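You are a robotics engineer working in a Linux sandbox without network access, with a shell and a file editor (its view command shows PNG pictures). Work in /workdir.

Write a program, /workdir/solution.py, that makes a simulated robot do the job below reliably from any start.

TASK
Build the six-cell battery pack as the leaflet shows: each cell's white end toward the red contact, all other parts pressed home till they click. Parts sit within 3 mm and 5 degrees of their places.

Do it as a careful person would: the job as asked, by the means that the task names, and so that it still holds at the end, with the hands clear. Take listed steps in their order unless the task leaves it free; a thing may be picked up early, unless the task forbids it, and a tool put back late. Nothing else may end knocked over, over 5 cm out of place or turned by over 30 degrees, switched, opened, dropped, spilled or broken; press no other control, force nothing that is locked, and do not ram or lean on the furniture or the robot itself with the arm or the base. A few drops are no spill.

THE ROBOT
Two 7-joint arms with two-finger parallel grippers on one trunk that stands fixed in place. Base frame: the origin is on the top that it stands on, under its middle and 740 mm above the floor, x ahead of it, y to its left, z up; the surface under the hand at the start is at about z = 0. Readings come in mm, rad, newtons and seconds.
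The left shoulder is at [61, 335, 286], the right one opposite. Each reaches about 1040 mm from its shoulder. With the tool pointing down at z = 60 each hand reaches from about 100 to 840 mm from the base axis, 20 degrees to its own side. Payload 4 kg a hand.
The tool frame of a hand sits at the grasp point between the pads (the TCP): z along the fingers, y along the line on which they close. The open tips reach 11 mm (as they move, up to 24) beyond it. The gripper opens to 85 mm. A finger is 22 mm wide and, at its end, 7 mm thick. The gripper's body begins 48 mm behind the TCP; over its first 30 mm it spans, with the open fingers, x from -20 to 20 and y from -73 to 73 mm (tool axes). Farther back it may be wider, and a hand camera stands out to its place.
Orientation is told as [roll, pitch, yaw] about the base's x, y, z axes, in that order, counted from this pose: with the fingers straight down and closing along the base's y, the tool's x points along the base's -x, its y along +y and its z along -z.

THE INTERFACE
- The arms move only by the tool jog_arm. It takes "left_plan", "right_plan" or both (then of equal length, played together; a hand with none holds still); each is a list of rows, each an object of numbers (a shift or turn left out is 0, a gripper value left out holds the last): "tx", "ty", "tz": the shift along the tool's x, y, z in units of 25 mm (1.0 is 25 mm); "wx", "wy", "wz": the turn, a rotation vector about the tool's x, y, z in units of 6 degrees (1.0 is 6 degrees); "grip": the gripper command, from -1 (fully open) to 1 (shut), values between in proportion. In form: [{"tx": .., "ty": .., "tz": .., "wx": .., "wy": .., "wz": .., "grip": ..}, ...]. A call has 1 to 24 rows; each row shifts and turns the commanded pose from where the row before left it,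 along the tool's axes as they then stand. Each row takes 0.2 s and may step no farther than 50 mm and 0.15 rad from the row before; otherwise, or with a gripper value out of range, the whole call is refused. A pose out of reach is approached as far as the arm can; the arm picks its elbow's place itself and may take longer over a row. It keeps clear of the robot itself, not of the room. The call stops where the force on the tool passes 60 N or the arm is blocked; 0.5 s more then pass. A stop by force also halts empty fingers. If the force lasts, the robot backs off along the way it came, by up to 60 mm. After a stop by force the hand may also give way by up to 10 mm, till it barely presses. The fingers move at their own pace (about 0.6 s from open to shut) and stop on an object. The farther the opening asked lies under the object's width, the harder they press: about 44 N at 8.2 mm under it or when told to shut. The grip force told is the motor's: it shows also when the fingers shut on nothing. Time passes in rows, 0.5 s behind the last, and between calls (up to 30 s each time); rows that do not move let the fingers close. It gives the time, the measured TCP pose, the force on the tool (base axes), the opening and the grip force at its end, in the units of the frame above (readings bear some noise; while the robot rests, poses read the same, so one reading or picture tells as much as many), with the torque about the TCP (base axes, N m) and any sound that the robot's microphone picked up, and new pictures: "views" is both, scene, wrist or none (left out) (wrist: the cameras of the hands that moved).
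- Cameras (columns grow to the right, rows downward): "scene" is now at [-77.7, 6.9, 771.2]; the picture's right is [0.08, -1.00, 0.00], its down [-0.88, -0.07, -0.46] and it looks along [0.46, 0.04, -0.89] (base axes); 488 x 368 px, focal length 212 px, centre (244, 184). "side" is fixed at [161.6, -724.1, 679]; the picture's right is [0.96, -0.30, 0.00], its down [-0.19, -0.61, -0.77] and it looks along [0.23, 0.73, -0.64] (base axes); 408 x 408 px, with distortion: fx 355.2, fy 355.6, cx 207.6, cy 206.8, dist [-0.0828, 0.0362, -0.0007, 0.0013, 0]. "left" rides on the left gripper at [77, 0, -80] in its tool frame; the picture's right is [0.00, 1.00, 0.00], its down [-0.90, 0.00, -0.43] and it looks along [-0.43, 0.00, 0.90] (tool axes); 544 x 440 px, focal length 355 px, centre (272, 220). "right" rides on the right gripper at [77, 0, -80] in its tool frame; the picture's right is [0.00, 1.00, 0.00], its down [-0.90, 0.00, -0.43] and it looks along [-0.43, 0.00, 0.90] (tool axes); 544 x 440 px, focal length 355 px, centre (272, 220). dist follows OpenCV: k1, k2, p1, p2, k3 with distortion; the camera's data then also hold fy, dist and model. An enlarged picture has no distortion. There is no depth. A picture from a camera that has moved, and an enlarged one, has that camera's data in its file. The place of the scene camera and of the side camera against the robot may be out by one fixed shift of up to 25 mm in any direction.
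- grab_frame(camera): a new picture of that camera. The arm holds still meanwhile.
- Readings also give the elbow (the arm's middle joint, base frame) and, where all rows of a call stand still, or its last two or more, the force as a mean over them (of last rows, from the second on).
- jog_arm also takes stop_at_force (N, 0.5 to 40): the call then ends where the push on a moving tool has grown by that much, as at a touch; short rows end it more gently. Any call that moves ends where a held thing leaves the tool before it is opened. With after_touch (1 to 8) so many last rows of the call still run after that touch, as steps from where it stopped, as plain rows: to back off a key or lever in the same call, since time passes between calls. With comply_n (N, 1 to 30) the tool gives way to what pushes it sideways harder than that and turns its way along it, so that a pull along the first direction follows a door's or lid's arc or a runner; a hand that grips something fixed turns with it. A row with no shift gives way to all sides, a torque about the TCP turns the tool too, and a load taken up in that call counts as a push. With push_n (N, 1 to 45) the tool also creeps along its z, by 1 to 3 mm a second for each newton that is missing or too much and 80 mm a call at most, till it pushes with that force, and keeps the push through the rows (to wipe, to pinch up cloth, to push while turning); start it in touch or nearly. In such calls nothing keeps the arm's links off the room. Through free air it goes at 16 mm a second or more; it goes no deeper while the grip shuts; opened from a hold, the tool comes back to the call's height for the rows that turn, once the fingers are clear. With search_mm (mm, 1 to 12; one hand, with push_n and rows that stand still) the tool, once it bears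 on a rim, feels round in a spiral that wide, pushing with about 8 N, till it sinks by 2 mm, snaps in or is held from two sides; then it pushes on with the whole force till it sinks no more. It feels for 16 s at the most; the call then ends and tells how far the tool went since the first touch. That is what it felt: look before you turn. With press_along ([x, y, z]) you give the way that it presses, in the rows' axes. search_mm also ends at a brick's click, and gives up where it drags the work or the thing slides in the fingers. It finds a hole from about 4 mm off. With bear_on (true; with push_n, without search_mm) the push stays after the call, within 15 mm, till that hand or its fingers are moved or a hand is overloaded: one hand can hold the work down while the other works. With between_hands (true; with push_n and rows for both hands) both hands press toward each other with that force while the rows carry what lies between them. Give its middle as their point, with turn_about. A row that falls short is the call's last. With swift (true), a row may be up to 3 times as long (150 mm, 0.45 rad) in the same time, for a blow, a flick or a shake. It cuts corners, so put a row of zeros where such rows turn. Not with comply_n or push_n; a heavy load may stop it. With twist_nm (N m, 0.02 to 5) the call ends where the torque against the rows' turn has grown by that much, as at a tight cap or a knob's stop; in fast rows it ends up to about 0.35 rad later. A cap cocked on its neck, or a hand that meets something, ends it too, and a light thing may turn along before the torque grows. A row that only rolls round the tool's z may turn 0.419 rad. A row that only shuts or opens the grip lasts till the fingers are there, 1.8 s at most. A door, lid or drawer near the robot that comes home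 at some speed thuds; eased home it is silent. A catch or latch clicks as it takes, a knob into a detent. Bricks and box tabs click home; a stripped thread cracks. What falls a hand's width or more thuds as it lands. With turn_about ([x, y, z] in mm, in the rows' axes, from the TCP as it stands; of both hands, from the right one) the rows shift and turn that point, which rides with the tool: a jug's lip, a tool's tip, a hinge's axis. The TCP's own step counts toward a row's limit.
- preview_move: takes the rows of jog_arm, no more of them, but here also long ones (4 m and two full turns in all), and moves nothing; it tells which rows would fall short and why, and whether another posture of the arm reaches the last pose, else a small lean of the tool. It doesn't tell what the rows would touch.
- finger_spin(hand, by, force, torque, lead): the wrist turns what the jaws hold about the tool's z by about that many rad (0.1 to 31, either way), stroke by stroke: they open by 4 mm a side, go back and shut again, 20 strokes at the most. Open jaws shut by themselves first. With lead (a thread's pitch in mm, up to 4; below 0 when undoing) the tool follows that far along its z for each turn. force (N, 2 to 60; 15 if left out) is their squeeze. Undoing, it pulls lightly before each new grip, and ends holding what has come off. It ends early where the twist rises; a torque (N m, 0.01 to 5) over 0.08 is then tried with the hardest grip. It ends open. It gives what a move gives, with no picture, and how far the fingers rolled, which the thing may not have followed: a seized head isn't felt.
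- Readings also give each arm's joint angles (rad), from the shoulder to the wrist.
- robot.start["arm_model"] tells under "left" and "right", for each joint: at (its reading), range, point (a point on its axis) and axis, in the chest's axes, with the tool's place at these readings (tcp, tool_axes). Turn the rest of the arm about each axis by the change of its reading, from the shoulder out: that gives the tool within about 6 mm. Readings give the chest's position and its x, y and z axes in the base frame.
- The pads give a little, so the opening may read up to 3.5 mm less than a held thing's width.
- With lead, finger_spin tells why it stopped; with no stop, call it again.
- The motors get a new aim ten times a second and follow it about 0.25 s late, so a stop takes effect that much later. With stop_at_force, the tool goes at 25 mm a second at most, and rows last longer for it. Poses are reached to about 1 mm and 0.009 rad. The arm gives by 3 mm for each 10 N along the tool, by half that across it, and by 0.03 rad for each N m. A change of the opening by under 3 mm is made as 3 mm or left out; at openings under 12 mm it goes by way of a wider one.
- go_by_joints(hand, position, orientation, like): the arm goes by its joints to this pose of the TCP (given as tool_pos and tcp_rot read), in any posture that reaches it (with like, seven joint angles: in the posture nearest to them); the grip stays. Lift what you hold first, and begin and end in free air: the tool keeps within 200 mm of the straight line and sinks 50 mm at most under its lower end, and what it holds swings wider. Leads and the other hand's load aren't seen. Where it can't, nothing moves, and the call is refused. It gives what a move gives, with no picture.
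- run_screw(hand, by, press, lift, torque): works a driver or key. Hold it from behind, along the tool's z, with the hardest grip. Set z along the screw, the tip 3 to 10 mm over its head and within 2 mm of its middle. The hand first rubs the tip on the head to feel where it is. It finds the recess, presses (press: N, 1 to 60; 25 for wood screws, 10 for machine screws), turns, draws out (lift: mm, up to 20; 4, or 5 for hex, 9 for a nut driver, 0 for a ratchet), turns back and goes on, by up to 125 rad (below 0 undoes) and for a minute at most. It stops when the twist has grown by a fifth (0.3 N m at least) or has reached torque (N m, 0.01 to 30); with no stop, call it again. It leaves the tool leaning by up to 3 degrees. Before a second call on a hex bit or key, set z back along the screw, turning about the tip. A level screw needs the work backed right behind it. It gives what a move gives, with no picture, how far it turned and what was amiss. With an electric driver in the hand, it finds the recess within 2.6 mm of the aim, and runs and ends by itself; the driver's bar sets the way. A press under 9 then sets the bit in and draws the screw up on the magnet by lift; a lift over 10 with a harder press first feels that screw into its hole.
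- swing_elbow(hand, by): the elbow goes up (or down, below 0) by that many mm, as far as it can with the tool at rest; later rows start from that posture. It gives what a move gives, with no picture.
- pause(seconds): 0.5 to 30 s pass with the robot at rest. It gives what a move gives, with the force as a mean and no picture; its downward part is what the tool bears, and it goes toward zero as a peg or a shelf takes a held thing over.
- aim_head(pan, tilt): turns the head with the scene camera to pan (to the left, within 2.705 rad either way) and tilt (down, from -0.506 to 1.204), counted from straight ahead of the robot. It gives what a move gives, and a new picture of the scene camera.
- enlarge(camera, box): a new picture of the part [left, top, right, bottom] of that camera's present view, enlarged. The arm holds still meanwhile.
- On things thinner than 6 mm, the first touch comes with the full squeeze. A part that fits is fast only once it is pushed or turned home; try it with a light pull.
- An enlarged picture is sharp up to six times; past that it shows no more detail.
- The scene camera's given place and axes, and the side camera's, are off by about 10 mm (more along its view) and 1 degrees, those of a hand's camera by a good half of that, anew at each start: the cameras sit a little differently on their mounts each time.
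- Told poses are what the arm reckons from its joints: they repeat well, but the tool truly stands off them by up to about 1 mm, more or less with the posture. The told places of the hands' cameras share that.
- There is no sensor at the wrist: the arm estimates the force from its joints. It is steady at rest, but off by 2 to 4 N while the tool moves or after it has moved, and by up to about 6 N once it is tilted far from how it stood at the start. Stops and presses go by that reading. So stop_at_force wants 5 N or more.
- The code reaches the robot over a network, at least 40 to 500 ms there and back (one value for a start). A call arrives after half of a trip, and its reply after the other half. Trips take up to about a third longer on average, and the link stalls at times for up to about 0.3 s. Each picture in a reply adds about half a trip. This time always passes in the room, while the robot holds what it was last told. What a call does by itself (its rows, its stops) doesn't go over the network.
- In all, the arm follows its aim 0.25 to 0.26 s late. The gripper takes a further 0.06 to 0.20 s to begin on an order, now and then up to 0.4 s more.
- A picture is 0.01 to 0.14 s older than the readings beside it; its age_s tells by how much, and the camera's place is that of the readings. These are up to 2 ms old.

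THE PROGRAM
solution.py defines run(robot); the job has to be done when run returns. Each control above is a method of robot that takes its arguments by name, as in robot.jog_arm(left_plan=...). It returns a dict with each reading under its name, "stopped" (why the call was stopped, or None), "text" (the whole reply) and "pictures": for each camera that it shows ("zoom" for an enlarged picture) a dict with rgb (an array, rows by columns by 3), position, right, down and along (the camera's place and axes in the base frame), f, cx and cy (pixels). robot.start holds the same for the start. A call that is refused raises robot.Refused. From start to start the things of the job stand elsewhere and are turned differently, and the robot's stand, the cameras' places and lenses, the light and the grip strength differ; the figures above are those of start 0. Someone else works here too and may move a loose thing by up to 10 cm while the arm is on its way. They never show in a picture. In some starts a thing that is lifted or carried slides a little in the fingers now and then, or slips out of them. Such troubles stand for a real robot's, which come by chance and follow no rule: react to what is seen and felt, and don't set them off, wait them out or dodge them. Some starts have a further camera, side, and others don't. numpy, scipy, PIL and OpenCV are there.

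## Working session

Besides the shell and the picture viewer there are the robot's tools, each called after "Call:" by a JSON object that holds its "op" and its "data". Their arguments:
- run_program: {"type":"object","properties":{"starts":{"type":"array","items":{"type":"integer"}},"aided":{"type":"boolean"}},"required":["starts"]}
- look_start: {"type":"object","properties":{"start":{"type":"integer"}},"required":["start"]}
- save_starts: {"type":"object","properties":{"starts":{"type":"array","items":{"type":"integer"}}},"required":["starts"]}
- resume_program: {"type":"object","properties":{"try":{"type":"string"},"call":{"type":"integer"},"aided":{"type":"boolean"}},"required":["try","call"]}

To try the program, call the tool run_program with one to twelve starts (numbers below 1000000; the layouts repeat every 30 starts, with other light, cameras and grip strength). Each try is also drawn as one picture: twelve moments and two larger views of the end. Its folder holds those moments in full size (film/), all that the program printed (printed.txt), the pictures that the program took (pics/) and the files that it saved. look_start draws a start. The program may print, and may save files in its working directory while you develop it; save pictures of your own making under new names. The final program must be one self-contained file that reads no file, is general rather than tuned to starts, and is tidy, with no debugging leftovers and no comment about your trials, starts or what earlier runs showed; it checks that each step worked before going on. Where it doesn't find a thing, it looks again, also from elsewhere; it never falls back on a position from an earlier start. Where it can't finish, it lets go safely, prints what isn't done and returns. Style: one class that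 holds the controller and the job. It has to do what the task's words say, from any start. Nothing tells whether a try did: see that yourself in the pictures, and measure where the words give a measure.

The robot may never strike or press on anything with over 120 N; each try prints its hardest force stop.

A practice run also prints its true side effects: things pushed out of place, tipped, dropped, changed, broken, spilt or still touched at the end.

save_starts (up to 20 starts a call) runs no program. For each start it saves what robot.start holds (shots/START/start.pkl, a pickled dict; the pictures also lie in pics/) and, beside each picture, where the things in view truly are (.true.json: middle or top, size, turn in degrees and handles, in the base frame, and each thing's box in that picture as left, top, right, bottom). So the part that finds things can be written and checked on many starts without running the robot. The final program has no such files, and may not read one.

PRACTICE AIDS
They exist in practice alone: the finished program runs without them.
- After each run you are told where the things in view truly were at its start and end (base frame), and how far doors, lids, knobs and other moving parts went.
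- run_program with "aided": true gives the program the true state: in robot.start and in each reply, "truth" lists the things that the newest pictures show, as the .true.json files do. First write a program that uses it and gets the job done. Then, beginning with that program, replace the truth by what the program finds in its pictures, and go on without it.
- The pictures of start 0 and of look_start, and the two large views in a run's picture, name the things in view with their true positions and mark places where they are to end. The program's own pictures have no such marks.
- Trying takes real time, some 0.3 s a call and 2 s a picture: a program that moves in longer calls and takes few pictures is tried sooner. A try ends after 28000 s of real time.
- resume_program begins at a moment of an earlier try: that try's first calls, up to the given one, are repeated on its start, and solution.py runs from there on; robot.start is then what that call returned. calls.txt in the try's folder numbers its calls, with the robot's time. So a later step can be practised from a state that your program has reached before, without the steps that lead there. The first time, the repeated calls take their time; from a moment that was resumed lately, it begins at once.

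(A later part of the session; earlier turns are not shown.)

```bash
cd /workdir && cat devtail.py show.sh summ.sh fake.py; ./summ.sh 026
```

```text
# ======== development only ========
import os, pickle, time, traceback, glob
np.set_printoptions(precision=2, suppress=True, linewidth=200)
_LOG = open('log.txt', 'w', buffering=1); _T0 = time.time(); _B = [None]; _N = [0]; _CUR = ['']
def _log(*a): print('%6.1f %4d' % (_B[0].now['t'], time.time() - _T0), *a, file=_LOG)
def _six(p): return np.r_[p[:3, 3], np.degrees(rotvec(p))].round(1)
def _save(tag, views, form, pose, screens=()):
    ims = []
    for v in views:
        im = np.clip(v.rgb[..., ::-1] * 1.3, 0, 255).astype(np.uint8).copy()
        if pose is not None:
            for q in project(v, apply(pose, form.at[visible_edges(form, pose, v, screens)])).round().astype(int): im[q[1]:q[1] + 1, q[0]:q[0] + 2] = (255, 0, 255)
        ims.append(im[:440, :544] if im.shape[:2] == (440, 544) else cv2.resize(im, (544, 440)))
    _N[0] += 1; name = 'o%03d_%s_%s' % (_N[0], _CUR[0], tag)
    cv2.imwrite(name + '.jpg', np.hstack(ims), [1, 85])
    return name
_VIEWS = []; _FITS = []; _FORM = [None]
_fit0 = fit
def fit(*a, **k):
    r = _fit0(*a, **k); _FORM[0] = a[0]; _FITS.append(r); del _FITS[:-12]; return r
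_SL = [0]; _sl0 = slide_between
def slide_between(*a): _SL[0] = _sl0(*a); return _SL[0]
def _wrap(name, after=None, before=None):
    f = getattr(PackBuilder, name)
    def g(self, *a, **k):
        _B[0] = self; _FITS.clear() if name in ('locate', 'refit', 'measure_hold', 'sight_seat') else 0
        pre = before(self, *a, **k) if before else None
        try: r = f(self, *a, **k)
        except Exception as e:
            if name in ('refit', 'measure_hold', 'sight_seat', 'offset_from') and _VIEWS:
                _log('  FAILED', name, e, _sup(), _save(name + 'X', _VIEWS[-1:], _FORM[0], max(_FITS, key=lambda f: f[1])[0] if _FITS else None))
            if name == 'advance': _N[0] += 1; _state(self, 'mishap%03d.pkl' % _N[0]); _log('MISHAP', _N[0], repr(e), '' if isinstance(e, (Mishap, self.robot.Refused)) else traceback.format_exc())
            raise
        if after: after(self, r, pre, *a, **k)
        return r
    setattr(PackBuilder, name, g)
def _dump(tag, **k):
    def plain(v): return {a: b for a, b in vars(v).items() if a not in ('cache', 'screens', 'paint')}
    k['views'] = [plain(v) for v in k['views']]; b = _B[0]
    k.update(mat=b.mat, things=[(t.sort.name, t.pose, t.lost, t.home) for t in b.things]); pickle.dump(k, open(tag + '.pkl', 'wb'))
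def _sup(): return '(' + ' '.join('%.0f' % (100 * x[1]) for x in _FITS[-6:]) + ')'
class _Spy:
    def __init__(s, r): s.r = r; s.start = r.start; s.Refused = r.Refused
    def __getattr__(s, name):
        def call(**k):
            try: n = getattr(s.r, name)(**k)
            except s.r.Refused as e: _log('     REFUSED', name, np.round(k.get('position', 0)), np.round(k.get('like', 0), 1)); raise
            if name in ('jog_arm', 'go_by_joints'):
                h = k.get('hand') or next(h for h in HANDS if h + '_plan' in k)
                extra = [l[:60] for l in n['text'].split('\n') if l and not l.startswith(('left', 'right', 't:', 'chest', 'head'))]
                opts = {a: b for a, b in k.items() if a in ('push_n', 'search_mm')}
                if n['stopped'] or extra or opts or VERBOSE: _log('     cmd', h[0], opts or '', n[h + '_tool_pos'], 'F', n[h + '_force'], 'w', n[h + '_opening'], *extra)
            return n
        return call
_wrap('look', lambda s, r, p, *a, **k: (_VIEWS.append(r), _VIEWS.__delitem__(slice(0, -6))))
def _hop(s, r, p, h, q, *a):
    dq = np.abs(s.angles(h) - q).max()
    if VERBOSE or dq > 0.4: _log('   go', h[0], s.pose(h)[:3, 3].round(), 'tilt %.0f' % tilt(s.pose(h)), 'q', np.round(s.angles(h), 1), 'dq %.1f' % dq)
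_wrap('hop', _hop)
_wrap('set_opening', lambda s, r, p, h, o: o == 0 and s.opening(h) > 0 and _log('  shut', h[0], s.now[h + '_opening']))
_wrap('relate', lambda s, r, p, part, v: np.abs(p - part.pose).max() > 0 and _log('  relate', (part.pose - p)[:3, 3].round(1)), lambda s, part, v: part.pose.copy())
_wrap('creep', lambda s, r, p, h, *g, **k: (VERBOSE or not r) and _log('   creep', h[0], r, _six(inv(g[-1]) @ s.pose(h))))
def _locate(s, r, p, part, views):
    n = _save('locate', views, part.sort.shape, part.pose); _dump(n, views=views, before=p, after=part.pose, sort=part.sort.name)
    _log('  locate', r, _six(part.pose), 'moved', np.round(apart(p, part.pose), 1), 'sup %.2f' % _fit0(part.sort.shape, part.pose, views, (.4,), (.01,)*3+(1e-5,)*3, s.screens(part, part.pose[:3,3]))[1], 'like %.2f' % likeness(part.sort, part.pose, views), n)
_wrap('locate', _locate, lambda s, part, v: part.pose.copy())
_wrap('examine', lambda s, r, p, part: part.sort in (FUSE, SWITCH) and _log('  examine', r, _save('exam', _VIEWS[-4:] if not r else _VIEWS[-2:], part.sort.shape, part.pose) if part.sort in (FUSE, SWITCH) else ''))
_wh0 = PackBuilder.whereabouts
def _wh(s, part):
    for k, p in enumerate(_wh0(s, part)):
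        if k or part.lost: _log('  seek', k, _six(p), _save('seek', _VIEWS[-3:], part.sort.shape, p))
        yield p
PackBuilder.whereabouts = _wh
_wrap('refit', lambda s, r, p, h, part, pose: _log('  refit', h[0], (r[:3, 3] - pose[:3, 3]).round(1), np.degrees(rotvec(r @ inv(pose))).round(1), _sup(), _save('refit', _VIEWS[-1:], part.sort.shape, r)))
def _hold(s, r, p, h):
    hold = s.held[h]
    if hold.view is not _VIEWS[-1]: return
    n = _save('hold', _VIEWS[-1:], hold.part.sort.shape, _VIEWS[-1].tool @ inv(hold.grip))
    _dump(n, views=_VIEWS[-1:], before=p, after=hold.grip, sort=hold.part.sort.name)
    _log('  hold', h[0], 'w', s.opening(h), 'slide', _SL[0], 'moved', (apply(inv(hold.grip), hold.part.sort.shape.middle) - apply(inv(p), hold.part.sort.shape.middle)).round(1), np.degrees(rotvec(inv(hold.grip) @ p)).round(1), _sup(), n)
_wrap('measure_hold', _hold, lambda s, h: s.held[h].grip.copy())
def _sight(s, r, p, h, part, seat):
    g, t = s.guide(part); e = g.pose @ t @ seat
    _log('  sight', h[0], (r[0][:3, 3] - e[:3, 3]).round(1), np.degrees(rotvec(r[0] @ inv(e))).round(1), _sup(), _save('sight', _VIEWS[-1:], g.sort.shape, r[0] @ inv(t @ seat), s.screens(g, e[:3, 3])))
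_wrap('sight_seat', _sight)
_wrap('offset_from', lambda s, r, p, h, part, seat: _log('  offset', np.round(r[1:], 1), _six(inv(seat) @ inv(s.the(TRAY).pose) @ part.pose), _sup(), _save('offset', _VIEWS[-1:], part.sort.shape, max(_FITS[-3:], key=lambda f: f[1])[0])))
_wrap('plan_pick', lambda s, r, p, part, seats: _log(' PICK' if r.exact else ' ROUGH', r.hand, 'w', r.width, 'cost %.1f tilt %.0f' % (r.cost, tilt(r.pose @ r.grip)), 'tip', apply(r.grip, (0, 0, tip_reach(r.width))).round(1), 'appr', r.grip[:3, 2].round(2)))
_wrap('hand_over', None, lambda s, h, r: _log(' HANDOVER from', h, 'w', r.width, 'cost %.1f' % r.cost, 'tip', apply(r.grip, (0, 0, tip_reach(r.width))).round(1), 'at', r.place[:3, 3].round()))
_wrap('insert', lambda s, r, p, h, seat: _log('  inserted, click', s.clicks), lambda s, h, seat: _log(' INSERT', h))
_wrap('press', lambda s, r, p, *a: _log('  pressed, height %.1f' % r))
_wrap('put_down', None, lambda s, h: _log(' PUTDOWN', h))
_wrap('advance')
def _begin(s, sort, seats):
    k = sum(t.home for t in s.things); _CUR[0] = '%02d%s' % (k, sort.name.split()[-1][:3]); _log('PART', k, sort.name)
    s.now = s.robot.pause(seconds=0.5) if k else s.now
    _state(s, 'state%02d.pkl' % k)
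def _state(s, f):
    pickle.dump(dict(now={a: b for a, b in s.now.items() if a != 'pictures'}, things=[dict(vars(t), sort=t.sort.name) for t in s.things], keep=s.keep_out, border=s.border, mount=s.mount, mat=s.mat, aim=s.aim, setbacks=s.setbacks,
                     held={h: v and dict(vars(v), part=s.things.index(v.part), view=None) for h, v in s.held.items()}), open(f, 'wb'))
def _restore(b, f):
    S = pickle.load(open(f, 'rb')); K = {s.name: s for s, _ in STOCK}
    b.things = [Record(**dict(t, sort=K[t['sort']])) for t in S['things']]
    b.keep_out, b.border, b.mount, b.mat, b.aim, b.setbacks, b.now = S['keep'], S['border'], S['mount'], S['mat'], S['aim'], S['setbacks'], S['now']
    b.held = {h: v and Record(**dict(v, part=b.things[v['part']])) for h, v in S['held'].items()}
    return b
_wrap('mount_part', None, _begin)
_wrap('find_bench', lambda s, r, p: _log('bench', [(t.sort.name, None if t.lost else t.pose[:3, 3].round().tolist()) for t in s.things], [_six(inv(MOUNT) @ m) for m in s.mount.values()]))
_steps0 = leaflet_steps
def run(robot):
    global leaflet_steps
    done = 0; robot = _Spy(robot)
    if RESUME:
        robot.start['pictures'] = {h: robot.grab_frame(camera=h)['pictures'][h] for h in HANDS}
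        b = _restore(PackBuilder(robot), RESUME); b.find_bench = lambda: True; b.now = robot.start
        done = sum(t.home for t in b.things)
    else: b = PackBuilder(robot)
    _B[0] = b; leaflet_steps = lambda: _steps0()[done:LAST] if isinstance(LAST, int) else [_steps0()[k] for k in LAST]
    import io, contextlib
    out = io.StringIO()
    try:
        with contextlib.redirect_stdout(out): b.run()
    finally:
        L = out.getvalue().splitlines(); print(sum('in place' in l for l in L), 'placed;', '; '.join(l for l in L if 'in place' not in l)[:600], 'real', round(time.time() - _T0))
#!/bin/bash
# show.sh RUN [from-part] [to-part]
sed -n "/PART ${2:-0} /,/PART ${3:-99} /p" /workdir/runs/$1/log.txt | cut -c1-6,12-165 | sed 's/  */ /g; s/\[ /[/g; s/ \]/]/g; s/_[0-9][0-9][a-z]*_[a-zA-Z_]*$//'
#!/bin/bash
# summ.sh RUNNO
for d in /workdir/runs/$1_start*; do echo "== $(basename $d): $(tail -1 $d/log.txt | cut -c1-6) $(grep -c REFUSED $d/log.txt) refused"; awk '/PART/{p=$4" "$5} /MISHAP|ROUGH|PUTDOWN|seek/{ $2=""; sub(/Mishap\(/,""); print "  ",p,substr($0,1,75)}' $d/log.txt | sed 's/  */ /g' | head -${2:-12}; done
from offline import *
class Fake:
    class Refused(Exception): pass
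    def __init__(s,b): s.b=b;s.now=dict(b.now,text='',stopped=None);s.P={h:b.pose(h) for h in HANDS};s.t=0
    def put(s,h,P,q):
        s.P[h]=P;s.now=dict(s.now);s.now.update({h+'_tool_pos':P[:3,3].tolist(),h+'_tcp_rot':Rotation.from_matrix(P[:3,:3]*(-1,1,-1)).as_euler('xyz').tolist(),h+'_joint angles':list(q),'text':''});return s.now
    def go_by_joints(s,hand,position,orientation,like):
        s.t+=1.2+2.86*np.abs(np.array(like)-s.now[hand+'_joint angles']).max()
        return s.put(hand,frame(Rotation.from_euler('xyz',orientation).as_matrix()*(-1,1,-1),position),like)
    def jog_arm(s,**k):
        h=next(h for h in HANDS if h+'_plan' in k);P=s.P[h];g=None
        for r in k[h+'_plan']:
            P=P@frame(turn(np.radians([6*r.get('w'+a,0) for a in 'xyz']))[:3,:3],[25*r.get('t'+a,0) for a in 'xyz']);g=r.get('grip',g)
        s.t+=.8+.2*len(k[h+'_plan']);Q=postures(h,P);n=s.put(h,P,Q[np.abs(Q-s.now[h+'_joint angles']).max(1).argmin()])
        if g is not None: n[h+'_opening']=max((1-g)*42.6,s.width if g==1 else 0)
        if 'push_n' in k: n['text']='heard: snap'
        return n
def dry(n,verbose=False,last=99):
    b=cached(n);R=b.robot=Fake(b);out=[]
    for t in b.things:
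        if not t.lost: t.pose=canonical(t.sort,t.pose)
    b.look=lambda h,*a:Record(hand=h,pose=b.pose(h)@MOUNT,tool=b.pose(h));b.locate=lambda *a:True;b.refit=lambda h,p,pose:pose;b.measure_hold=lambda h:setattr(b.held[h],'sure',True)
    b.sight_seat=lambda h,p,s:(b.the(TRAY).pose@s,None);b.finish=lambda *a:True
    PackBuilder.examine.__globals__.update(contact_side=lambda *a:np.eye(4),fit_together=lambda *a:Record(pose=0,views=0))
    def wrap(name,f):
        g=getattr(b,name)
        def w(*a): f(*a);return g(*a)
        setattr(b,name,w)
    def tk(h,p,pose,q): R.width=q.width;out.append('%s%s%d/%d'%('' if q.exact else 'ROUGH',h[0],q.width,tilt(pose@q.grip)))
    wrap('take',tk);wrap('put_down',lambda h:out.append('DOWN'))
    H=[]
    def hp(h,q,*a):
        if b.held[h]: H.append(apply(sweep(h,b.angles(h),q)@inv(b.held[h].grip),b.held[h].part.sort.shape.middle[None])[:,0,2])
    wrap('hop',hp)
    adv=b.advance
    def advance(*a):
        try: return adv(*a)
        except Mishap as e:
            if verbose: raise RuntimeError(e)
            out.append('!'+str(e)[9:22]);raise
    b.advance=advance;dry.b=b;t0=time.time()
    import io,contextlib
    with contextlib.redirect_stdout(io.StringIO()):
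        for sort,seats in leaflet_steps()[:last]:
            out.append('|'+sort.name.split()[-1][:2])
            part=min((t for t in b.things if t.sort is sort and not t.home),key=lambda t:t.lost)
            if part.lost: part.home=True;out.append('lost');continue
            if not b.mount_part(sort,seats):
                out.append('FAIL');b.held=dict.fromkeys(HANDS);part.home=True;part.pose=b.the(TRAY).pose@seats[0]
    out=[k+('x%d'%c if c>1 else '') for k,c in ((k,len(list(g))) for k,g in itertools.groupby(out))]
    print(n,' '.join(out),'heights',np.percentile(np.concatenate(H),(50,75,90,100)).round(),len(np.concatenate(H)),'sim',round(R.t),'cpu',round(time.time()-t0),flush=True)
if __name__=='__main__':
    for n in sys.argv[1:]: dry(int(n))

_t=open('/workdir/devtail.py').read();exec(_t[_t.index('def _restore'):_t.index("_wrap('mount_part'")])
def state(f): return _restore(PackBuilder(Record(start=pickle.load(open('/workdir/shots/0/start.pkl','rb')),Refused=KeyError)),'/workdir/runs/'+f)
def dump(f):
    import glob
    f=glob.glob('/workdir/runs/'+f+'*.pkl')[0];d=pickle.load(open(f,'rb'));K={s.name:s for s,_ in STOCK}
    b=PackBuilder(Record(start=pickle.load(open('/workdir/shots/0/start.pkl','rb')),Refused=KeyError));b.mat=d['mat']
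    b.things=[Record(sort=K[s],pose=p,lost=l,home=h,seat=next((q[0] for k,q in leaflet_steps() if k.name==s),None)) for s,p,l,h in d['things']]
    V=[b.paint(Record(**v,cache={},screens=[(fingers_shape(v['opening']),v['tool'])])) for v in d['views']]
    c=[t for t in b.things if t.sort.name==d['sort'] and not t.home]
    part=min(c,key=lambda t:np.abs(t.pose-d['after']).sum() if t.pose is not None else 1e9)
    return b,V,part,d
PAL=np.array([(0,0,0),(120,170,170),(200,150,90),(255,120,0),(255,0,0),(0,0,255),(255,255,0),(0,255,120),(0,120,0),(255,255,255),(130,130,130),(50,50,70),(1,1,1),(1,1,1),(255,0,255)],np.uint8)
def pic(v,form=None,pose=None,screens=()):
    im=np.clip(v.rgb*1.3,0,255).astype(np.uint8).copy()
    if pose is not None:
        for q in project(v,apply(pose,form.at[visible_edges(form,pose,v,screens)])).round().astype(int): im[q[1],q[0]:q[0]+2]=(255,0,255)
    return im
def save(rows,f='a'):
    cv2.imwrite('/workdir/v/'+f+'.png',np.vstack([np.hstack(r) for r in rows])[...,::-1])
== 026_start13:  881.9 35 refused
 2 white 378.1 MISHAP 19 'it slipped out of the fingers')
 2 white 459.1 seek 0 [ 183.6 -340.2 2.9 64.2 67. -68. ] o020_02bri_seek
 2 white 491.4 MISHAP 22 Refused('it found no way there; nothing moved')
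 2 white 531.6 MISHAP 24 Refused('it found no way there; nothing moved')
 2 white 566.1 MISHAP 26 Refused('it found no way there; nothing moved')
 2 white 598.3 MISHAP 28 Refused('it found no way there; nothing moved')
 2 white 626.9 MISHAP 30 Refused('it found no way there; nothing moved')
 2 white 658.3 MISHAP 32 Refused('it found no way there; nothing moved')
 2 white 688.1 MISHAP 34 Refused('it found no way there; nothing moved')
 2 white 778.5 MISHAP 41 'it caught on the rim of its seat')
 2 white 802.5 MISHAP 43 'it caught on the rim of its seat')
 2 white 802.5 PUTDOWN right
== 026_start16: 1606.0 1 refused
 0 red 136.0 MISHAP 5 'the fingers did not get hold of it')
 0 red 168.1 MISHAP 7 'the fingers did not get hold of it')
 0 red 168.1 PUTDOWN right
 1 blue 289.8 ROUGH left w 55.0 cost 8.1 tilt 0 tip [2.9 0.5 0.7] appr [0.96 0.17 
 1 blue 307.6 PUTDOWN left
 12 yellow 1114.3 PUTDOWN left
 13 lid 1264.0 MISHAP 98 'it caught on the rim of its seat')
 13 lid 1292.2 MISHAP 100 'it caught on the rim of its seat')
 13 lid 1292.2 PUTDOWN left
 14 pin 1386.0 MISHAP 107 'the fingers did not get hold of it')
 14 pin 1427.1 MISHAP 110 'the fingers did not get hold of it')
== 026_start18: 1749.2 7 refused
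 0 red 128.1 seek 1 [ 621.2 -330.7 1.9 -105.1 36.2 107.8] o002_00bri_seek
 3 white 482.0 MISHAP 23 'the fingers did not get hold of it')
 3 white 504.5 MISHAP 26 'the fingers did not get hold of it')
 5 cell 726.6 MISHAP 45 'it did not go home')
 5 cell 782.2 MISHAP 52 'it did not go home')
 5 cell 838.9 MISHAP 59 'it did not go home')
 5 cell 888.4 MISHAP 64 'it caught on the rim of its seat')
 5 cell 908.4 MISHAP 69 'it did not go home')
== 026_start21: 1358.6 1 refused
 14 pin 1143.5 MISHAP 87 'the fingers did not get hold of it')
 14 pin 1173.4 seek 1 [ 237.7 -110.5 7.2 89.5 35.6 -95.6] o089_14pin_seek
== 026_start22: 1773.8 15 refused
 3 white 362.6 seek 1 [ 175.4 -332.3 4. -29.9 -94.9 -28.7] o019_03bri_seek
 3 white 447.6 seek 2 [-99.4 229.5 33.6 19.8 88.8 -88.3] o020_03bri_seek
 3 white 453.9 seek 3 [-93.5 35.6 37.6 -25.9 97.7 125.3] o021_03bri_seek
 3 white 453.9 seek 4 [ 175.7 -332.8 4.4 27.7 74.7 -28.3] o022_03bri_seek
 10 board 1017.1 MISHAP 75 'it did not go home')
 12 yellow 1220.6 PUTDOWN left
 12 yellow 1332.6 MISHAP 99 'it did not go home')
 12 yellow 1393.7 MISHAP 107 'it did not go home')
 12 yellow 1457.2 MISHAP 115 'it did not go home')
== 026_start9: 1247.0 0 refused
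```

```bash
cd /workdir && ./show.sh 026_start18 5 6 | head -90; ./show.sh 026_start13 2 3 | head -40
```

```text
 659.5 PART 5 cell
 673.7 locate True [327.7 287.2 17.1 -0. -0. 87.1] moved [0.5 0.1] sup 0.78 like 0.61 o039
 673.7 PICK right w 18.2 cost 2.6 tilt 0 tip [0. 0. -2.4] appr [0. 0. -1.]
 688.1 refit r [-0.7 -0.5 0.] [0.1 -0. -0.1] (77 69 73) o040
 692.9 shut r 18.1
 694.8 hold r w 18.0 slide 0.0 moved [-0.7 0.1 -0.5] [0.2 0.7 -0.3] (65 65 46) o041
 694.8 INSERT right
 709.1 sight r [0.5 -0. -1.5] [0. 0.2 -0.1] (79 79 77) o042
 716.7 inserted, click 0
 716.7 sight r [0.3 0.1 -1.5] [-0. 0.1 -0.1] (86 86 82) o043
 716.7 offset [2.9 1.5] [1.4 0.5 2.5 0.2 -1.5 -0.1] (86 86 82 95 80 70) o044
 722.2 cmd r {'push_n': 10} [336.0, 15.1, 53.8] F [-0.5, 1.0, 8.8] w 0.0
 726.6 pressed, height -1.6
 726.6 MISHAP 45 Mishap('it did not go home') 
 742.7 relate [0. 2. 0.7]
 742.7 locate True [337.2 16.8 24.6 0. -0. -90.1] moved [2.9 1.5] sup 0.94 like 0.66 o046
 742.7 PICK right w 18.2 cost 1.7 tilt 15 tip [0. 0. -2.4] appr [0. 0. -1.]
 754.0 refit r [-0.6 0.6 -0.] [0. 0. -0.1] (93 92 89) o047
 758.6 shut r 17.0
 760.5 hold r w 17.0 slide 0.0 moved [-1.8 -0. -1.4] [0.2 -3.7 -0.5] (60 74 55) o048
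 760.5 INSERT right
 764.0 sight r [0.1 -1.7 -1.7] [-0. 0.1 -0.1] (69 69 69) o049
 766.7 cmd r [336.1, 15.5, 48.9] F [-1.6, 0.9, 0.0] w 16.6 stopped in row 8 (right hand): the force on the tool changed
 769.4 creep r False [1.3 0.1 -4. 0. -0.1 0.1]
 772.2 inserted, click 0
 772.2 sight r [0.2 -2.2 -1.4] [-0. 0.1 -0.1] (80 80 80) o050
 772.2 offset [3.8 0.4] [-1.1 0.3 3.6 0.1 0.1 -0.3] (80 80 80 81 81 67) o051
 777.8 cmd r {'push_n': 10} [336.0, 13.2, 54.0] F [-2.7, 0.1, 10.5] w 0.0
 782.2 pressed, height -1.4
 782.2 MISHAP 52 Mishap('it did not go home') 
 798.3 relate [-0.4 1.2 1.1]
 798.3 locate True [336.1 14.9 22.3 0. -0. -90.3] moved [3.8 0.2] sup 0.76 like 0.68 o053
 798.3 PICK right w 18.2 cost 3.4 tilt 15 tip [0. 0. -2.4] appr [0. 0. -1.]
 808.6 refit r [1.2 -1.6 0.] [-0. 0. -0.1] (85 83 88) o054
 813.4 shut r 18.1
 815.3 hold r w 18.0 slide 0.0 moved [-0. 0.2 -0.] [-0.2 0.8 -0.1] (62 60 61) o055
 815.3 INSERT right
 818.8 sight r [0.3 -2.4 -1.8] [0. 0.1 -0.2] (63 70 65) o056
 821.5 cmd r [336.7, 12.6, 62.7] F [-0.8, 0.5, -0.7] w 18.1 stopped in row 3 (right hand): the force on the tool changed
 822.9 creep r False [-0.4 0.1 -16.6 -0. -0.3 0.]
 822.9 cmd r {'push_n': 12, 'search_mm': 3} [335.9, 13.9, 45.3] F [-3.4, 0.4, 0.1] w 18.1 the right tool went since the first touch: [-0.9, 1.2, -17.6 stop
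 829.0 inserted, click 0
 829.0 sight r [0.6 -2.4 -1.5] [-0. 0.1 -0.1] (69 74 74) o057
 829.0 offset [4.4 1.1] [-1.3 0.1 4.2 0.2 0.5 -0.9] (69 74 74 77 76 62) o058
 834.5 cmd r {'push_n': 10} [336.7, 13.0, 54.0] F [-1.5, 1.7, 8.7] w 0.0
 838.9 pressed, height -1.4
 838.9 MISHAP 59 Mishap('it did not go home') 
 852.8 relate [-0.6 2.1 0.7]
 852.8 locate True [336.9 16.3 23.9 -0. -0. -90.9] moved [2.6 0.6] sup 0.82 like 0.67 o060
 852.8 PICK right w 18.2 cost 7.8 tilt 15 tip [0. 0. -2.4] appr [0. 0. -1.]
 864.2 refit r [-0.6 -0.4 0.] [0. 0. -0.1] (87 85 84) o061
 869.0 shut r 18.1
 870.9 hold r w 18.0 slide 0.0 moved [-0.3 -0.6 -0.2] [0.1 1.8 -0.1] (62 62 61) o062
 870.9 INSERT right
 874.2 sight r [0.3 -2.1 -1.6] [-0. 0.2 -0.1] (83 88 81) o063
 876.9 cmd r [336.7, 15.3, 57.1] F [-2.8, 1.9, -0.5] w 17.8 stopped in row 7 (right hand): the force on the tool changed
 879.0 creep r False [0.7 0.3 -11.1 0. -0.2 0.1]
 879.0 cmd r {'push_n': 12, 'search_mm': 3} [334.4, 19.5, 56.3] F [-0.9, -0.8, -0.9] w 17.8 the right tool went since the first touch: [-2.2, 4.3, -0.9] st
 888.4 MISHAP 64 Mishap('it caught on the rim of its seat') 
 888.4 INSERT right
 889.5 hold r w 18.0 slide None moved [-3.4 0. 3.9] [0. -12.1 0.6] (48 42 57 48 68 69) o065
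 889.5 sight r [-0.2 -1.3 -1.3] [-0.1 -0.2 0.1] (74 73 74) o066
 898.1 inserted, click 0
 898.1 sight r [-0.4 -1.8 -1.9] [0. 0. -0.2] (91 90 91) o067
 898.1 offset [4.1 0.1] [-0.5 0.1 4.1 0.1 -0. 0.] (91 90 91 82 77 72) o068
 904.1 cmd r {'push_n': 10} [335.5, 13.7, 53.7] F [-1.7, 1.8, 10.4] w 0.0
 908.4 pressed, height -1.7
 908.4 MISHAP 69 Mishap('it did not go home') 
 917.9 relate [0.5 -0.2 0.8]
 917.9 locate True [336.2 14.4 23. -0. 0. -90.1] moved [3.5 0.1] sup 0.77 like 0.71 o070
 917.9 PICK left w 18.2 cost 5.9 tilt 15 tip [0. 0. -2.4] appr [0. 0. -1.]
 935.4 refit l [0.3 0.3 0.] [-0. -0. 0.1] (97 97 89) o071
 940.0 shut l 18.1
 941.9 hold l w 18.0 slide 0.25 moved [0.1 -0.2 0.3] [0.1 2. -0.1] (76 76 77) o072
 941.9 INSERT left
 945.3 sight l [0.4 0.6 -0.6] [-0. -0.1 -0.1] (86 86 80) o073
 953.0 inserted, click 0
 953.0 sight l [0.4 1.2 -0.2] [-0. -0.1 -0.1] (88 88 88) o074
 953.0 offset [2.5 0.9] [1.1 0.4 2.3 0.4 -0.9 -0.] (88 88 88 90 80 72) o075
 958.4 cmd l {'push_n': 10} [336.3, 16.5, 54.7] F [-0.9, 1.2, 10.8] w 0.0
 962.8 pressed, height -0.7
 962.8 PART 6 cell
 284.5 PART 2 white bridge
 294.6 relate [1.1 -0.6 -0.]
 294.6 locate True [266.5 -371.7 2.7 125.9 3. -125.9] moved [1.5 178.3] sup 0.85 like 0.68 o013
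 294.6 PICK right w 52.4 cost 3.9 tilt 15 tip [-0.8 0. 1.1] appr [0.97 0. 0.26]
 301.5 refit r [-0.8 0.7 -0.1] [0. -0.1 -0.1] (83 83 50) o014
 307.1 shut r 52.3
 309.3 hold r w 52.5 slide 0.0 moved [-0.3 -0.4 -0.2] [-0. 0.5 -0.1] (86 86 70) o015
 309.3 HANDOVER from right w 5.4 cost 1.8 tip [0. 0. 1.7] at [320. 160. 80.]
 333.5 refit l [-0.1 -0.3 0.4] [0.3 0.4 -0.9] (95 95 78) o016
 339.8 shut l 5.1
 351.9 hold l w 5.0 slide 0.0 moved [-0.6 0.3 -0.5] [-0.3 -0.3 0.5] (81 81 83) o017
 351.9 INSERT left
 374.2 sight l [0.8 0.5 -1.2] [0.1 -0.1 0.] (86 86 86) o018
 378.1 MISHAP 19 Mishap('it slipped out of the fingers') 
 378.1 cmd l [370.2, -70.0, 57.2] F [-1.2, -0.3, -0.7] w 0.0 stopped (left hand): the held thing left the tool; the comma
 459.1 seek 0 [183.6 -340.2 2.9 64.2 67. -68.] o020
 473.3 locate True [183.5 -341. 2.7 -71.3 67.9 71.3] moved [0.7 179.4] sup 0.87 like 0.70 o021
 473.3 PICK left w 52.4 cost 2.2 tilt 0 tip [1.9 0. 1.2] appr [1. 0. 0.]
 484.6 REFUSED go_by_joints [183. -340. 62.] [1.4 1.1 0. 0.7 0. 1.3 0.1]
 486.7 REFUSED go_by_joints [183. -340. 62.] [1.4 1.1 0. 0.7 0. 1.3 0.1]
 488.4 REFUSED go_by_joints [183. -340. 62.] [1.4 1.1 0. 0.7 0. 1.3 0.1]
 489.9 REFUSED go_by_joints [183. -340. 62.] [1.4 1.1 0. 0.7 0. 1.3 0.1]
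 491.4 REFUSED go_by_joints [183. -340. 62.] [1.4 1.1 0. 0.7 0. 1.3 0.1]
 491.4 MISHAP 22 Refused('it found no way there; nothing moved') 
 512.1 locate True [183.9 -340.9 2.7 -71.4 67.9 71.4] moved [0.4 0.] sup 0.88 like 0.70 o023
 512.1 PICK left w 52.4 cost 5.6 tilt 0 tip [1.9 0. 2.4] appr [1. 0. 0.]
 520.6 REFUSED go_by_joints [184. -339. 62.] [1.4 1.1 0. 0.8 0. 1.3 0.1]
 524.8 REFUSED go_by_joints [184. -339. 62.] [1.4 1.1 0. 0.8 0. 1.3 0.1]
 527.6 REFUSED go_by_joints [184. -339. 62.] [1.4 1.1 0. 0.8 0. 1.3 0.1]
 529.7 REFUSED go_by_joints [184. -339. 62.] [1.4 1.1 0. 0.8 0. 1.3 0.1]
 531.6 REFUSED go_by_joints [184. -339. 62.] [1.4 1.1 0. 0.8 0. 1.3 0.1]
 531.6 MISHAP 24 Refused('it found no way there; nothing moved') 
 546.5 locate True [183.8 -340.2 2.7 -71.4 67.9 71.4] moved [0.7 0.] sup 0.90 like 0.68 o025
 546.5 PICK left w 52.4 cost 2.5 tilt 0 tip [1.9 0. 1.2] appr [1. 0. 0.]
 557.3 REFUSED go_by_joints [184. -339. 62.] [1.4 1.1 0. 0.7 0. 1.3 0.1]
 560.4 REFUSED go_by_joints [184. -339. 62.] [1.4 1.1 0. 0.7 0. 1.3 0.1]
 562.7 REFUSED go_by_joints [184. -339. 62.] [1.4 1.1 0. 0.7 0. 1.3 0.1]
 564.5 REFUSED go_by_joints [184. -339. 62.] [1.4 1.1 0. 0.7 0. 1.3 0.1]
 566.1 REFUSED go_by_joints [184. -339. 62.] [1.4 1.1 0. 0.7 0. 1.3 0.1]
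 566.1 MISHAP 26 Refused('it found no way there; nothing moved') 
```

```bash
cd /workdir && for d in runs/024_start* runs/026_start*; do awk '/PART/{p=$5} /sight/{s=$0} /pressed/{ if (p=="cell") {match(s,/\[[^]]*\]/); v=substr(s,RSTART+1,RLENGTH-2); n=split(v,a," "); split(s,b," "); printf "%s%s/%s ", b[4], a[n], $NF}}END{print ""}' $d/log.txt; done; ./show.sh 026_start22 12 13 | tail -52
```

```text
r-0.6/-0.2 r-0.5/-0.3 r-0./0.1 r-0.7/-0.4 r-0.4/-0.4 r-0.3/-0.3 
l-0.1/-0.7 l0.2/-0.6 l0.1/-0.6 l0.3/-0.6 l0.3/-0.6 l0.4/-0.7 
l-0.5/-1.2 l-0.7/-1.0 l-0.3/-1.1 l-0.5/-1.2 l-0.2/-1.3 l-0.5/-1.2 
l-0.8/-0.8 l-0.6/-1.0 r-0.9/-0.7 l-0.5/-1.2 r-0.8/-0.8 r-0.7/-0.9 
r-0.9/-0.9 l-3.1/-0.3 l-3.1/-0.5 l-3.1/-0.2 l-2.5/-0.7 l-2.8/-0.4 
l-0.2/-0.7 l0.1/-0.8 r-0.2/-0.5 l-0./-0.7 r-0.3/-0.5 r-0.5/-0.5 

r-0.3/-0.4 r-0.4/-0.3 r-0.3/-0.4 r-0.3/-0.3 r-0.4/-0.3 r-0.6/-0.1 
l-0.3/-0.8 r-1.5/-1.6 r-1.4/-1.4 r-1.5/-1.4 r-1.9/-1.7 l-0.2/-0.7 l-1./-0.9 l-0.7/-0.7 l-0.5/-0.8 l-0.2/-1.0 
l0.1/-0.9 r-0.4/-0.6 l0.2/-1.0 l0.1/-0.7 r-0.2/-0.6 l0.3/-0.8 
l0.5/-0.1 r-0.9/-0.7 l0.1/-0.2 r-1./-0.7 r-0.7/-0.6 r-0.3/-0.4 
l0.2/-0.7 l-0.2/-0.3 l-0.2/-0.5 l0./-0.7 l-0.1/-0.4 l0./-0.9 
1367.2 shut l 18.7
1368.7 hold l w 18.5 slide 0.0 moved [0.3 -0.2 0.3] [0.4 0.7 -0.1] (90 87 74) o103
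1368.7 INSERT left
1370.2 sight l [-0.8 0.6 0.5] [-0.1 -0. 0.] (80 80 59) o104
1374.0 cmd l {'push_n': 18} [369.6, -158.2, 48.8] F [1.8, -0.1, 19.4] w 18.7
1379.7 inserted, click 0
1379.7 sight l [-0.9 0.4 0.4] [-0.1 -0. 0.] (82 82 58) o105
1379.7 offset [3. 3.5] [-0.5 0.1 3. -0.7 -3.2 1.4] (82 82 58 85 96 68) o106
1385.8 cmd l {'push_n': 18} [369.4, -151.3, 58.4] F [-0.8, 1.8, 19.8] w 0.0
1387.6 cmd l {'push_n': 30} [369.4, -149.4, 56.8] F [-1.8, 2.4, 34.1] w 0.0
1389.3 cmd l {'push_n': 45} [369.2, -149.2, 56.6] F [-2.4, 0.4, 50.1] w 0.0
1393.7 pressed, height -0.5
1393.7 MISHAP 107 Mishap('it did not go home') 
1414.2 relate [0.8 -0.9 -0.3]
1414.2 locate True [370.1 -154. 23.9 -0. -0. 91.3] moved [1.7 3.3] sup 0.92 like 0.44 o108
1414.2 examine True o109
1414.2 PICK left w 19.0 cost 2.1 tilt 0 tip [-6. 0. 0.9] appr [0. 0. -1.]
1426.7 refit l [-1. 1.1 0.] [0. -0. 0.2] (84 83 66) o110
1430.9 shut l 18.7
1432.3 hold l w 18.5 slide 0.0 moved [0.4 -0.2 0.3] [0.2 0.7 -0.1] (90 89 77) o111
1432.3 INSERT left
1433.8 sight l [-1.1 0.4 0.7] [-0.1 -0. -0.] (81 82 59) o112
1437.6 cmd l {'push_n': 18} [369.3, -158.8, 48.9] F [1.4, -2.5, 17.7] w 18.7
1443.0 inserted, click 0
1443.0 sight l [-0.9 0.6 0.6] [-0.1 -0. 0.] (81 81 59) o113
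1443.0 offset [2.7 1.8] [-0.3 0. 2.7 -0.7 -1.6 -0.3] (81 81 59 86 85 72) o114
1449.3 cmd l {'push_n': 18} [369.3, -150.0, 57.6] F [-1.2, 2.2, 20.4] w 0.0
1451.1 cmd l {'push_n': 30} [369.1, -149.9, 57.2] F [-0.1, 1.1, 34.2] w 0.0
1452.8 cmd l {'push_n': 45} [369.0, -149.5, 57.0] F [-0.3, -1.4, 48.8] w 0.0
1457.2 pressed, height -0.1
1457.2 MISHAP 115 Mishap('it did not go home') 
1474.1 relate [0.3 -0.7 -0.6]
1474.1 locate True [370.4 -153.8 24.1 -0. -0. 90.9] moved [1.3 2.1] sup 0.87 like 0.57 o116
1474.1 examine True o117
1474.1 PICK right w 19.0 cost 3.5 tilt 0 tip [-6. 0. 0.9] appr [0. 0. -1.]
1481.2 refit r [-0.6 0.4 -0.] [-0. -0. -0.] (90 90 57) o118
1485.4 shut r 18.7
1486.9 hold r w 18.5 slide 0.0 moved [-0.3 -0. -0.2] [-0.4 -0. 0.4] (97 97 69) o119
1486.9 INSERT right
1488.3 sight r [-0.5 -0. -0.8] [0.1 -0. 0.] (80 80 59) o120
1491.0 cmd r [370.2, -159.9, 48.9] F [0.2, 0.6, 0.8] w 18.7 stopped in row 4 (right hand): the force on the tool changed
1492.4 creep r False [-0. 0.1 -3. 0. -0. 0.]
1492.4 cmd r {'push_n': 18} [370.2, -160.1, 48.5] F [0.1, 0.2, 18.3] w 18.7
1498.1 inserted, click 0
1498.1 sight r [-0.2 -0.2 -0.8] [-0. -0. 0.1] (84 84 84) o121
1498.1 offset [2.1 1.] [0.2 -0.2 2.1 -0.2 0.8 -0.5] (84 84 84 89 90 65) o122
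1504.0 cmd r {'push_n': 18} [370.1, -151.9, 57.3] F [-1.7, 3.5, 18.6] w 0.0
1505.8 cmd r {'push_n': 30} [369.9, -150.9, 56.6] F [-0.5, 4.7, 30.3] w 0.0
1507.5 cmd r {'push_n': 45} [369.9, -151.2, 56.4] F [-1.5, 3.9, 46.8] w 0.0
1509.3 cmd r [365.1, -156.6, 80.9] F [-0.7, 0.0, 0.0] w 0.0 heard: snap
1511.6 pressed, height -0.7
1511.6 PART 13 lid
```

```bash
cd /workdir && ./show.sh 026_start22 11 13 | head -58; ls runs/026_start22/ | grep -E "o(09[5-9]|10[0-9]|11[0-9]|12[0-2])" | tr '\n' ' '
```

```text
1073.3 PART 11 thermal switch
1088.2 locate True [582.8 -333.1 3. 93.2 -50. 93.2] moved [1.5 4.2] sup 0.95 like 0.74 o080
1106.1 examine True o081
1106.1 PICK right w 19.0 cost 2.8 tilt 0 tip [-2.2 0. -11.9] appr [-1. 0. -0.]
1121.4 refit r [-0.1 -0.1 0.] [0. 0. 0.] (98 98 98) o082
1125.3 shut r 18.7
1126.8 hold r w 18.5 slide 0.0 moved [0.1 0.2 0.1] [-0.1 0.4 -0.4] (91 91 73) o083
1126.8 HANDOVER from right w 19.0 cost 4.8 tip [6. 0. 2.5] at [280. -160. 80.]
1143.0 refit l [-0.1 -0.6 0.2] [0.1 0.1 -0.] (96 96 95) o084
1147.7 shut l 18.7
1153.2 hold l w 18.5 slide 0.0 moved [-0.1 0.2 -0.1] [-0.2 0.2 0.] (88 88 73) o085
1153.2 INSERT left
1163.5 sight l [0.2 -1.2 0.3] [0.1 -0. -0.] (81 81 47) o086
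1167.4 cmd l {'push_n': 18} [370.5, 90.5, 49.0] F [2.3, -0.3, 17.7] w 18.7 heard: snap
1173.1 inserted, click 1
1173.1 PART 12 yellow fuse
1192.7 relate [0.1 -0. -0.]
1192.7 locate True [506. -20.4 3. 70.4 68.5 -70.4] moved [0.9 90.5] sup 0.91 like 0.57 o087
1197.4 examine False o088
1197.4 PICK left w 19.0 cost 0.5 tilt 0 tip [2.2 2.4 0.] appr [1. 0. 0.]
1215.2 refit l [0.5 -1.1 0.] [0. 0. -0.] (90 88 90) o089
1219.2 shut l 18.7
1220.6 PUTDOWN left
1238.3 locate True [467.7 149.9 3. 46.6 81. -46.6] moved [2.1 0.1] sup 0.96 like 0.84 o090
1243.5 examine True o091
1243.5 PICK right w 19.0 cost 2.9 tilt 0 tip [2.2 0. -11.9] appr [1. 0. 0.]
1263.8 refit r [1. 0.5 0.] [0. 0. 0.1] (100 100 100) o092
1268.0 shut r 18.7
1269.4 hold r w 18.5 slide 0.0 moved [0.1 -0. 0.1] [0.1 0.2 -0.1] (91 91 72) o093
1269.4 HANDOVER from right w 19.0 cost 4.1 tip [-6. 0. 2.5] at [280. -160. 80.]
1290.6 refit l [-0.2 -1.2 0.3] [0. 0.4 -0.1] (88 88 88) o094
1295.2 shut l 18.7
1300.8 hold l w 18.5 slide 0.0 moved [-0.3 0. -0.2] [0.1 -0.3 0.] (86 86 73) o095
1300.8 INSERT left
1309.0 sight l [-0.5 0.4 0.5] [-0.1 -0. 0.1] (85 86 63) o096
1313.0 cmd l {'push_n': 18} [369.6, -159.8, 50.7] F [0.2, -1.1, 19.7] w 18.7
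1318.9 inserted, click 0
1318.9 sight l [-1.2 0.5 0.5] [-0.1 -0. 0.] (82 82 59) o097
1318.9 offset [3.4 1.9] [-0.7 0.1 3.3 -1. -1.5 -0.6] (82 82 59 84 86 71) o098
1324.7 cmd l {'push_n': 18} [369.2, -150.1, 57.7] F [-0.3, 1.5, 19.1] w 0.0
1326.5 cmd l {'push_n': 30} [369.1, -150.1, 57.2] F [0.4, 0.0, 33.6] w 0.0
1328.2 cmd l {'push_n': 45} [368.9, -149.8, 57.0] F [-0.8, -1.9, 50.0] w 0.0
1332.6 pressed, height -0.1
1332.6 MISHAP 99 Mishap('it did not go home') 
1350.9 relate [0.6 -0.7 -0.4]
1350.9 locate True [370.3 -154.4 23.8 -0. 0. 91.8] moved [2. 2.9] sup 0.90 like 0.54 o100
1350.9 examine True o101
1350.9 PICK left w 19.0 cost 2.3 tilt 0 tip [-5. 0. 0.9] appr [0. 0. -1.]
1363.2 refit l [-1. 1. 0.] [0. -0. 0.2] (84 84 62) o102
1367.2 shut l 18.7
1368.7 hold l w 18.5 slide 0.0 moved [0.3 -0.2 0.3] [0.4 0.7 -0.1] (90 87 74) o103
1368.7 INSERT left
1370.2 sight l [-0.8 0.6 0.5] [-0.1 -0. 0.] (80 80 59) o104
1374.0 cmd l {'push_n': 18} [369.6, -158.2, 48.8] F [1.8, -0.1, 19.4] w 18.7
1379.7 inserted, click 0
1379.7 sight l [-0.9 0.4 0.4] [-0.1 -0. 0.] (82 82 58) o105
1379.7 offset [3. 3.5] [-0.5 0.1 3. -0.7 -3.2 1.4] (82 82 58 85 96 68) o106
1385.8 cmd l {'push_n': 18} [369.4, -151.3, 58.4] F [-0.8, 1.8, 19.8] w 0.0
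o095_12fus_hold.jpg o095_12fus_hold.pkl o096_12fus_sight.jpg o097_12fus_sight.jpg o098_12fus_offset.jpg o100_12fus_locate.jpg o100_12fus_locate.pkl o101_12fus_exam.jpg o102_12fus_refit.jpg o103_12fus_hold.jpg o103_12fus_hold.pkl o104_12fus_sight.jpg o105_12fus_sight.jpg o106_12fus_offset.jpg o108_12fus_locate.jpg o108_12fus_locate.pkl o109_12fus_exam.jpg o110_12fus_refit.jpg o111_12fus_hold.jpg o111_12fus_hold.pkl o112_12fus_sight.jpg o113_12fus_sight.jpg o114_12fus_offset.jpg o116_12fus_locate.jpg o116_12fus_locate.pkl o117_12fus_exam.jpg o118_12fus_refit.jpg o119_12fus_hold.jpg o119_12fus_hold.pkl o120_12fus_sight.jpg o121_12fus_sight.jpg o122_12fus_offset.jpg 
```

```bash
cd /workdir/runs/026_start22 && python ../../mont.py o098_12fus_offset.jpg o106_12fus_offset.jpg o114_12fus_offset.jpg o122_12fus_offset.jpg o108_12fus_locate.jpg -c 2 -s 1 && cat ../../mont.py | head -20
```

```text
import sys,cv2,numpy as np
def mont(files,out,cols=2,rot=False,scale=1.0,gain=1.0):
    ims=[cv2.imread(f) if isinstance(f,str) else f for f in files]
    ims=[cv2.resize(i,None,fx=scale,fy=scale,interpolation=cv2.INTER_AREA if scale<1 else cv2.INTER_CUBIC) for i in ims]
    if rot: ims=[i[::-1,::-1] for i in ims]
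    H=max(i.shape[0] for i in ims);W=max(i.shape[1] for i in ims)
    rows=(len(ims)+cols-1)//cols
    o=np.zeros((H*rows,W*cols,3),np.uint8)
    for k,i in enumerate(ims):
        i=np.clip(i*gain,0,255).astype(np.uint8).copy()
        if isinstance(files[k],str): cv2.putText(i,files[k].split('/')[-1][:-4],(4,14),0,0.5,(0,255,255),1)
        o[k//cols*H:k//cols*H+i.shape[0],k%cols*W:k%cols*W+i.shape[1]]=i
    cv2.imwrite(out,o)
if __name__=='__main__':
    import argparse
    a=argparse.ArgumentParser();a.add_argument('f',nargs='+');a.add_argument('-c',type=int,default=2);a.add_argument('-r',action='store_true');a.add_argument('-s',type=float,default=1);a.add_argument('-g',type=float,default=1);a.add_argument('-o',default='/workdir/v/a.png')
    a=a.parse_args();a.f=[f for f in a.f if f.endswith(('png','jpg'))];mont(a.f,a.o,a.c,a.r,a.s,a.g)
```

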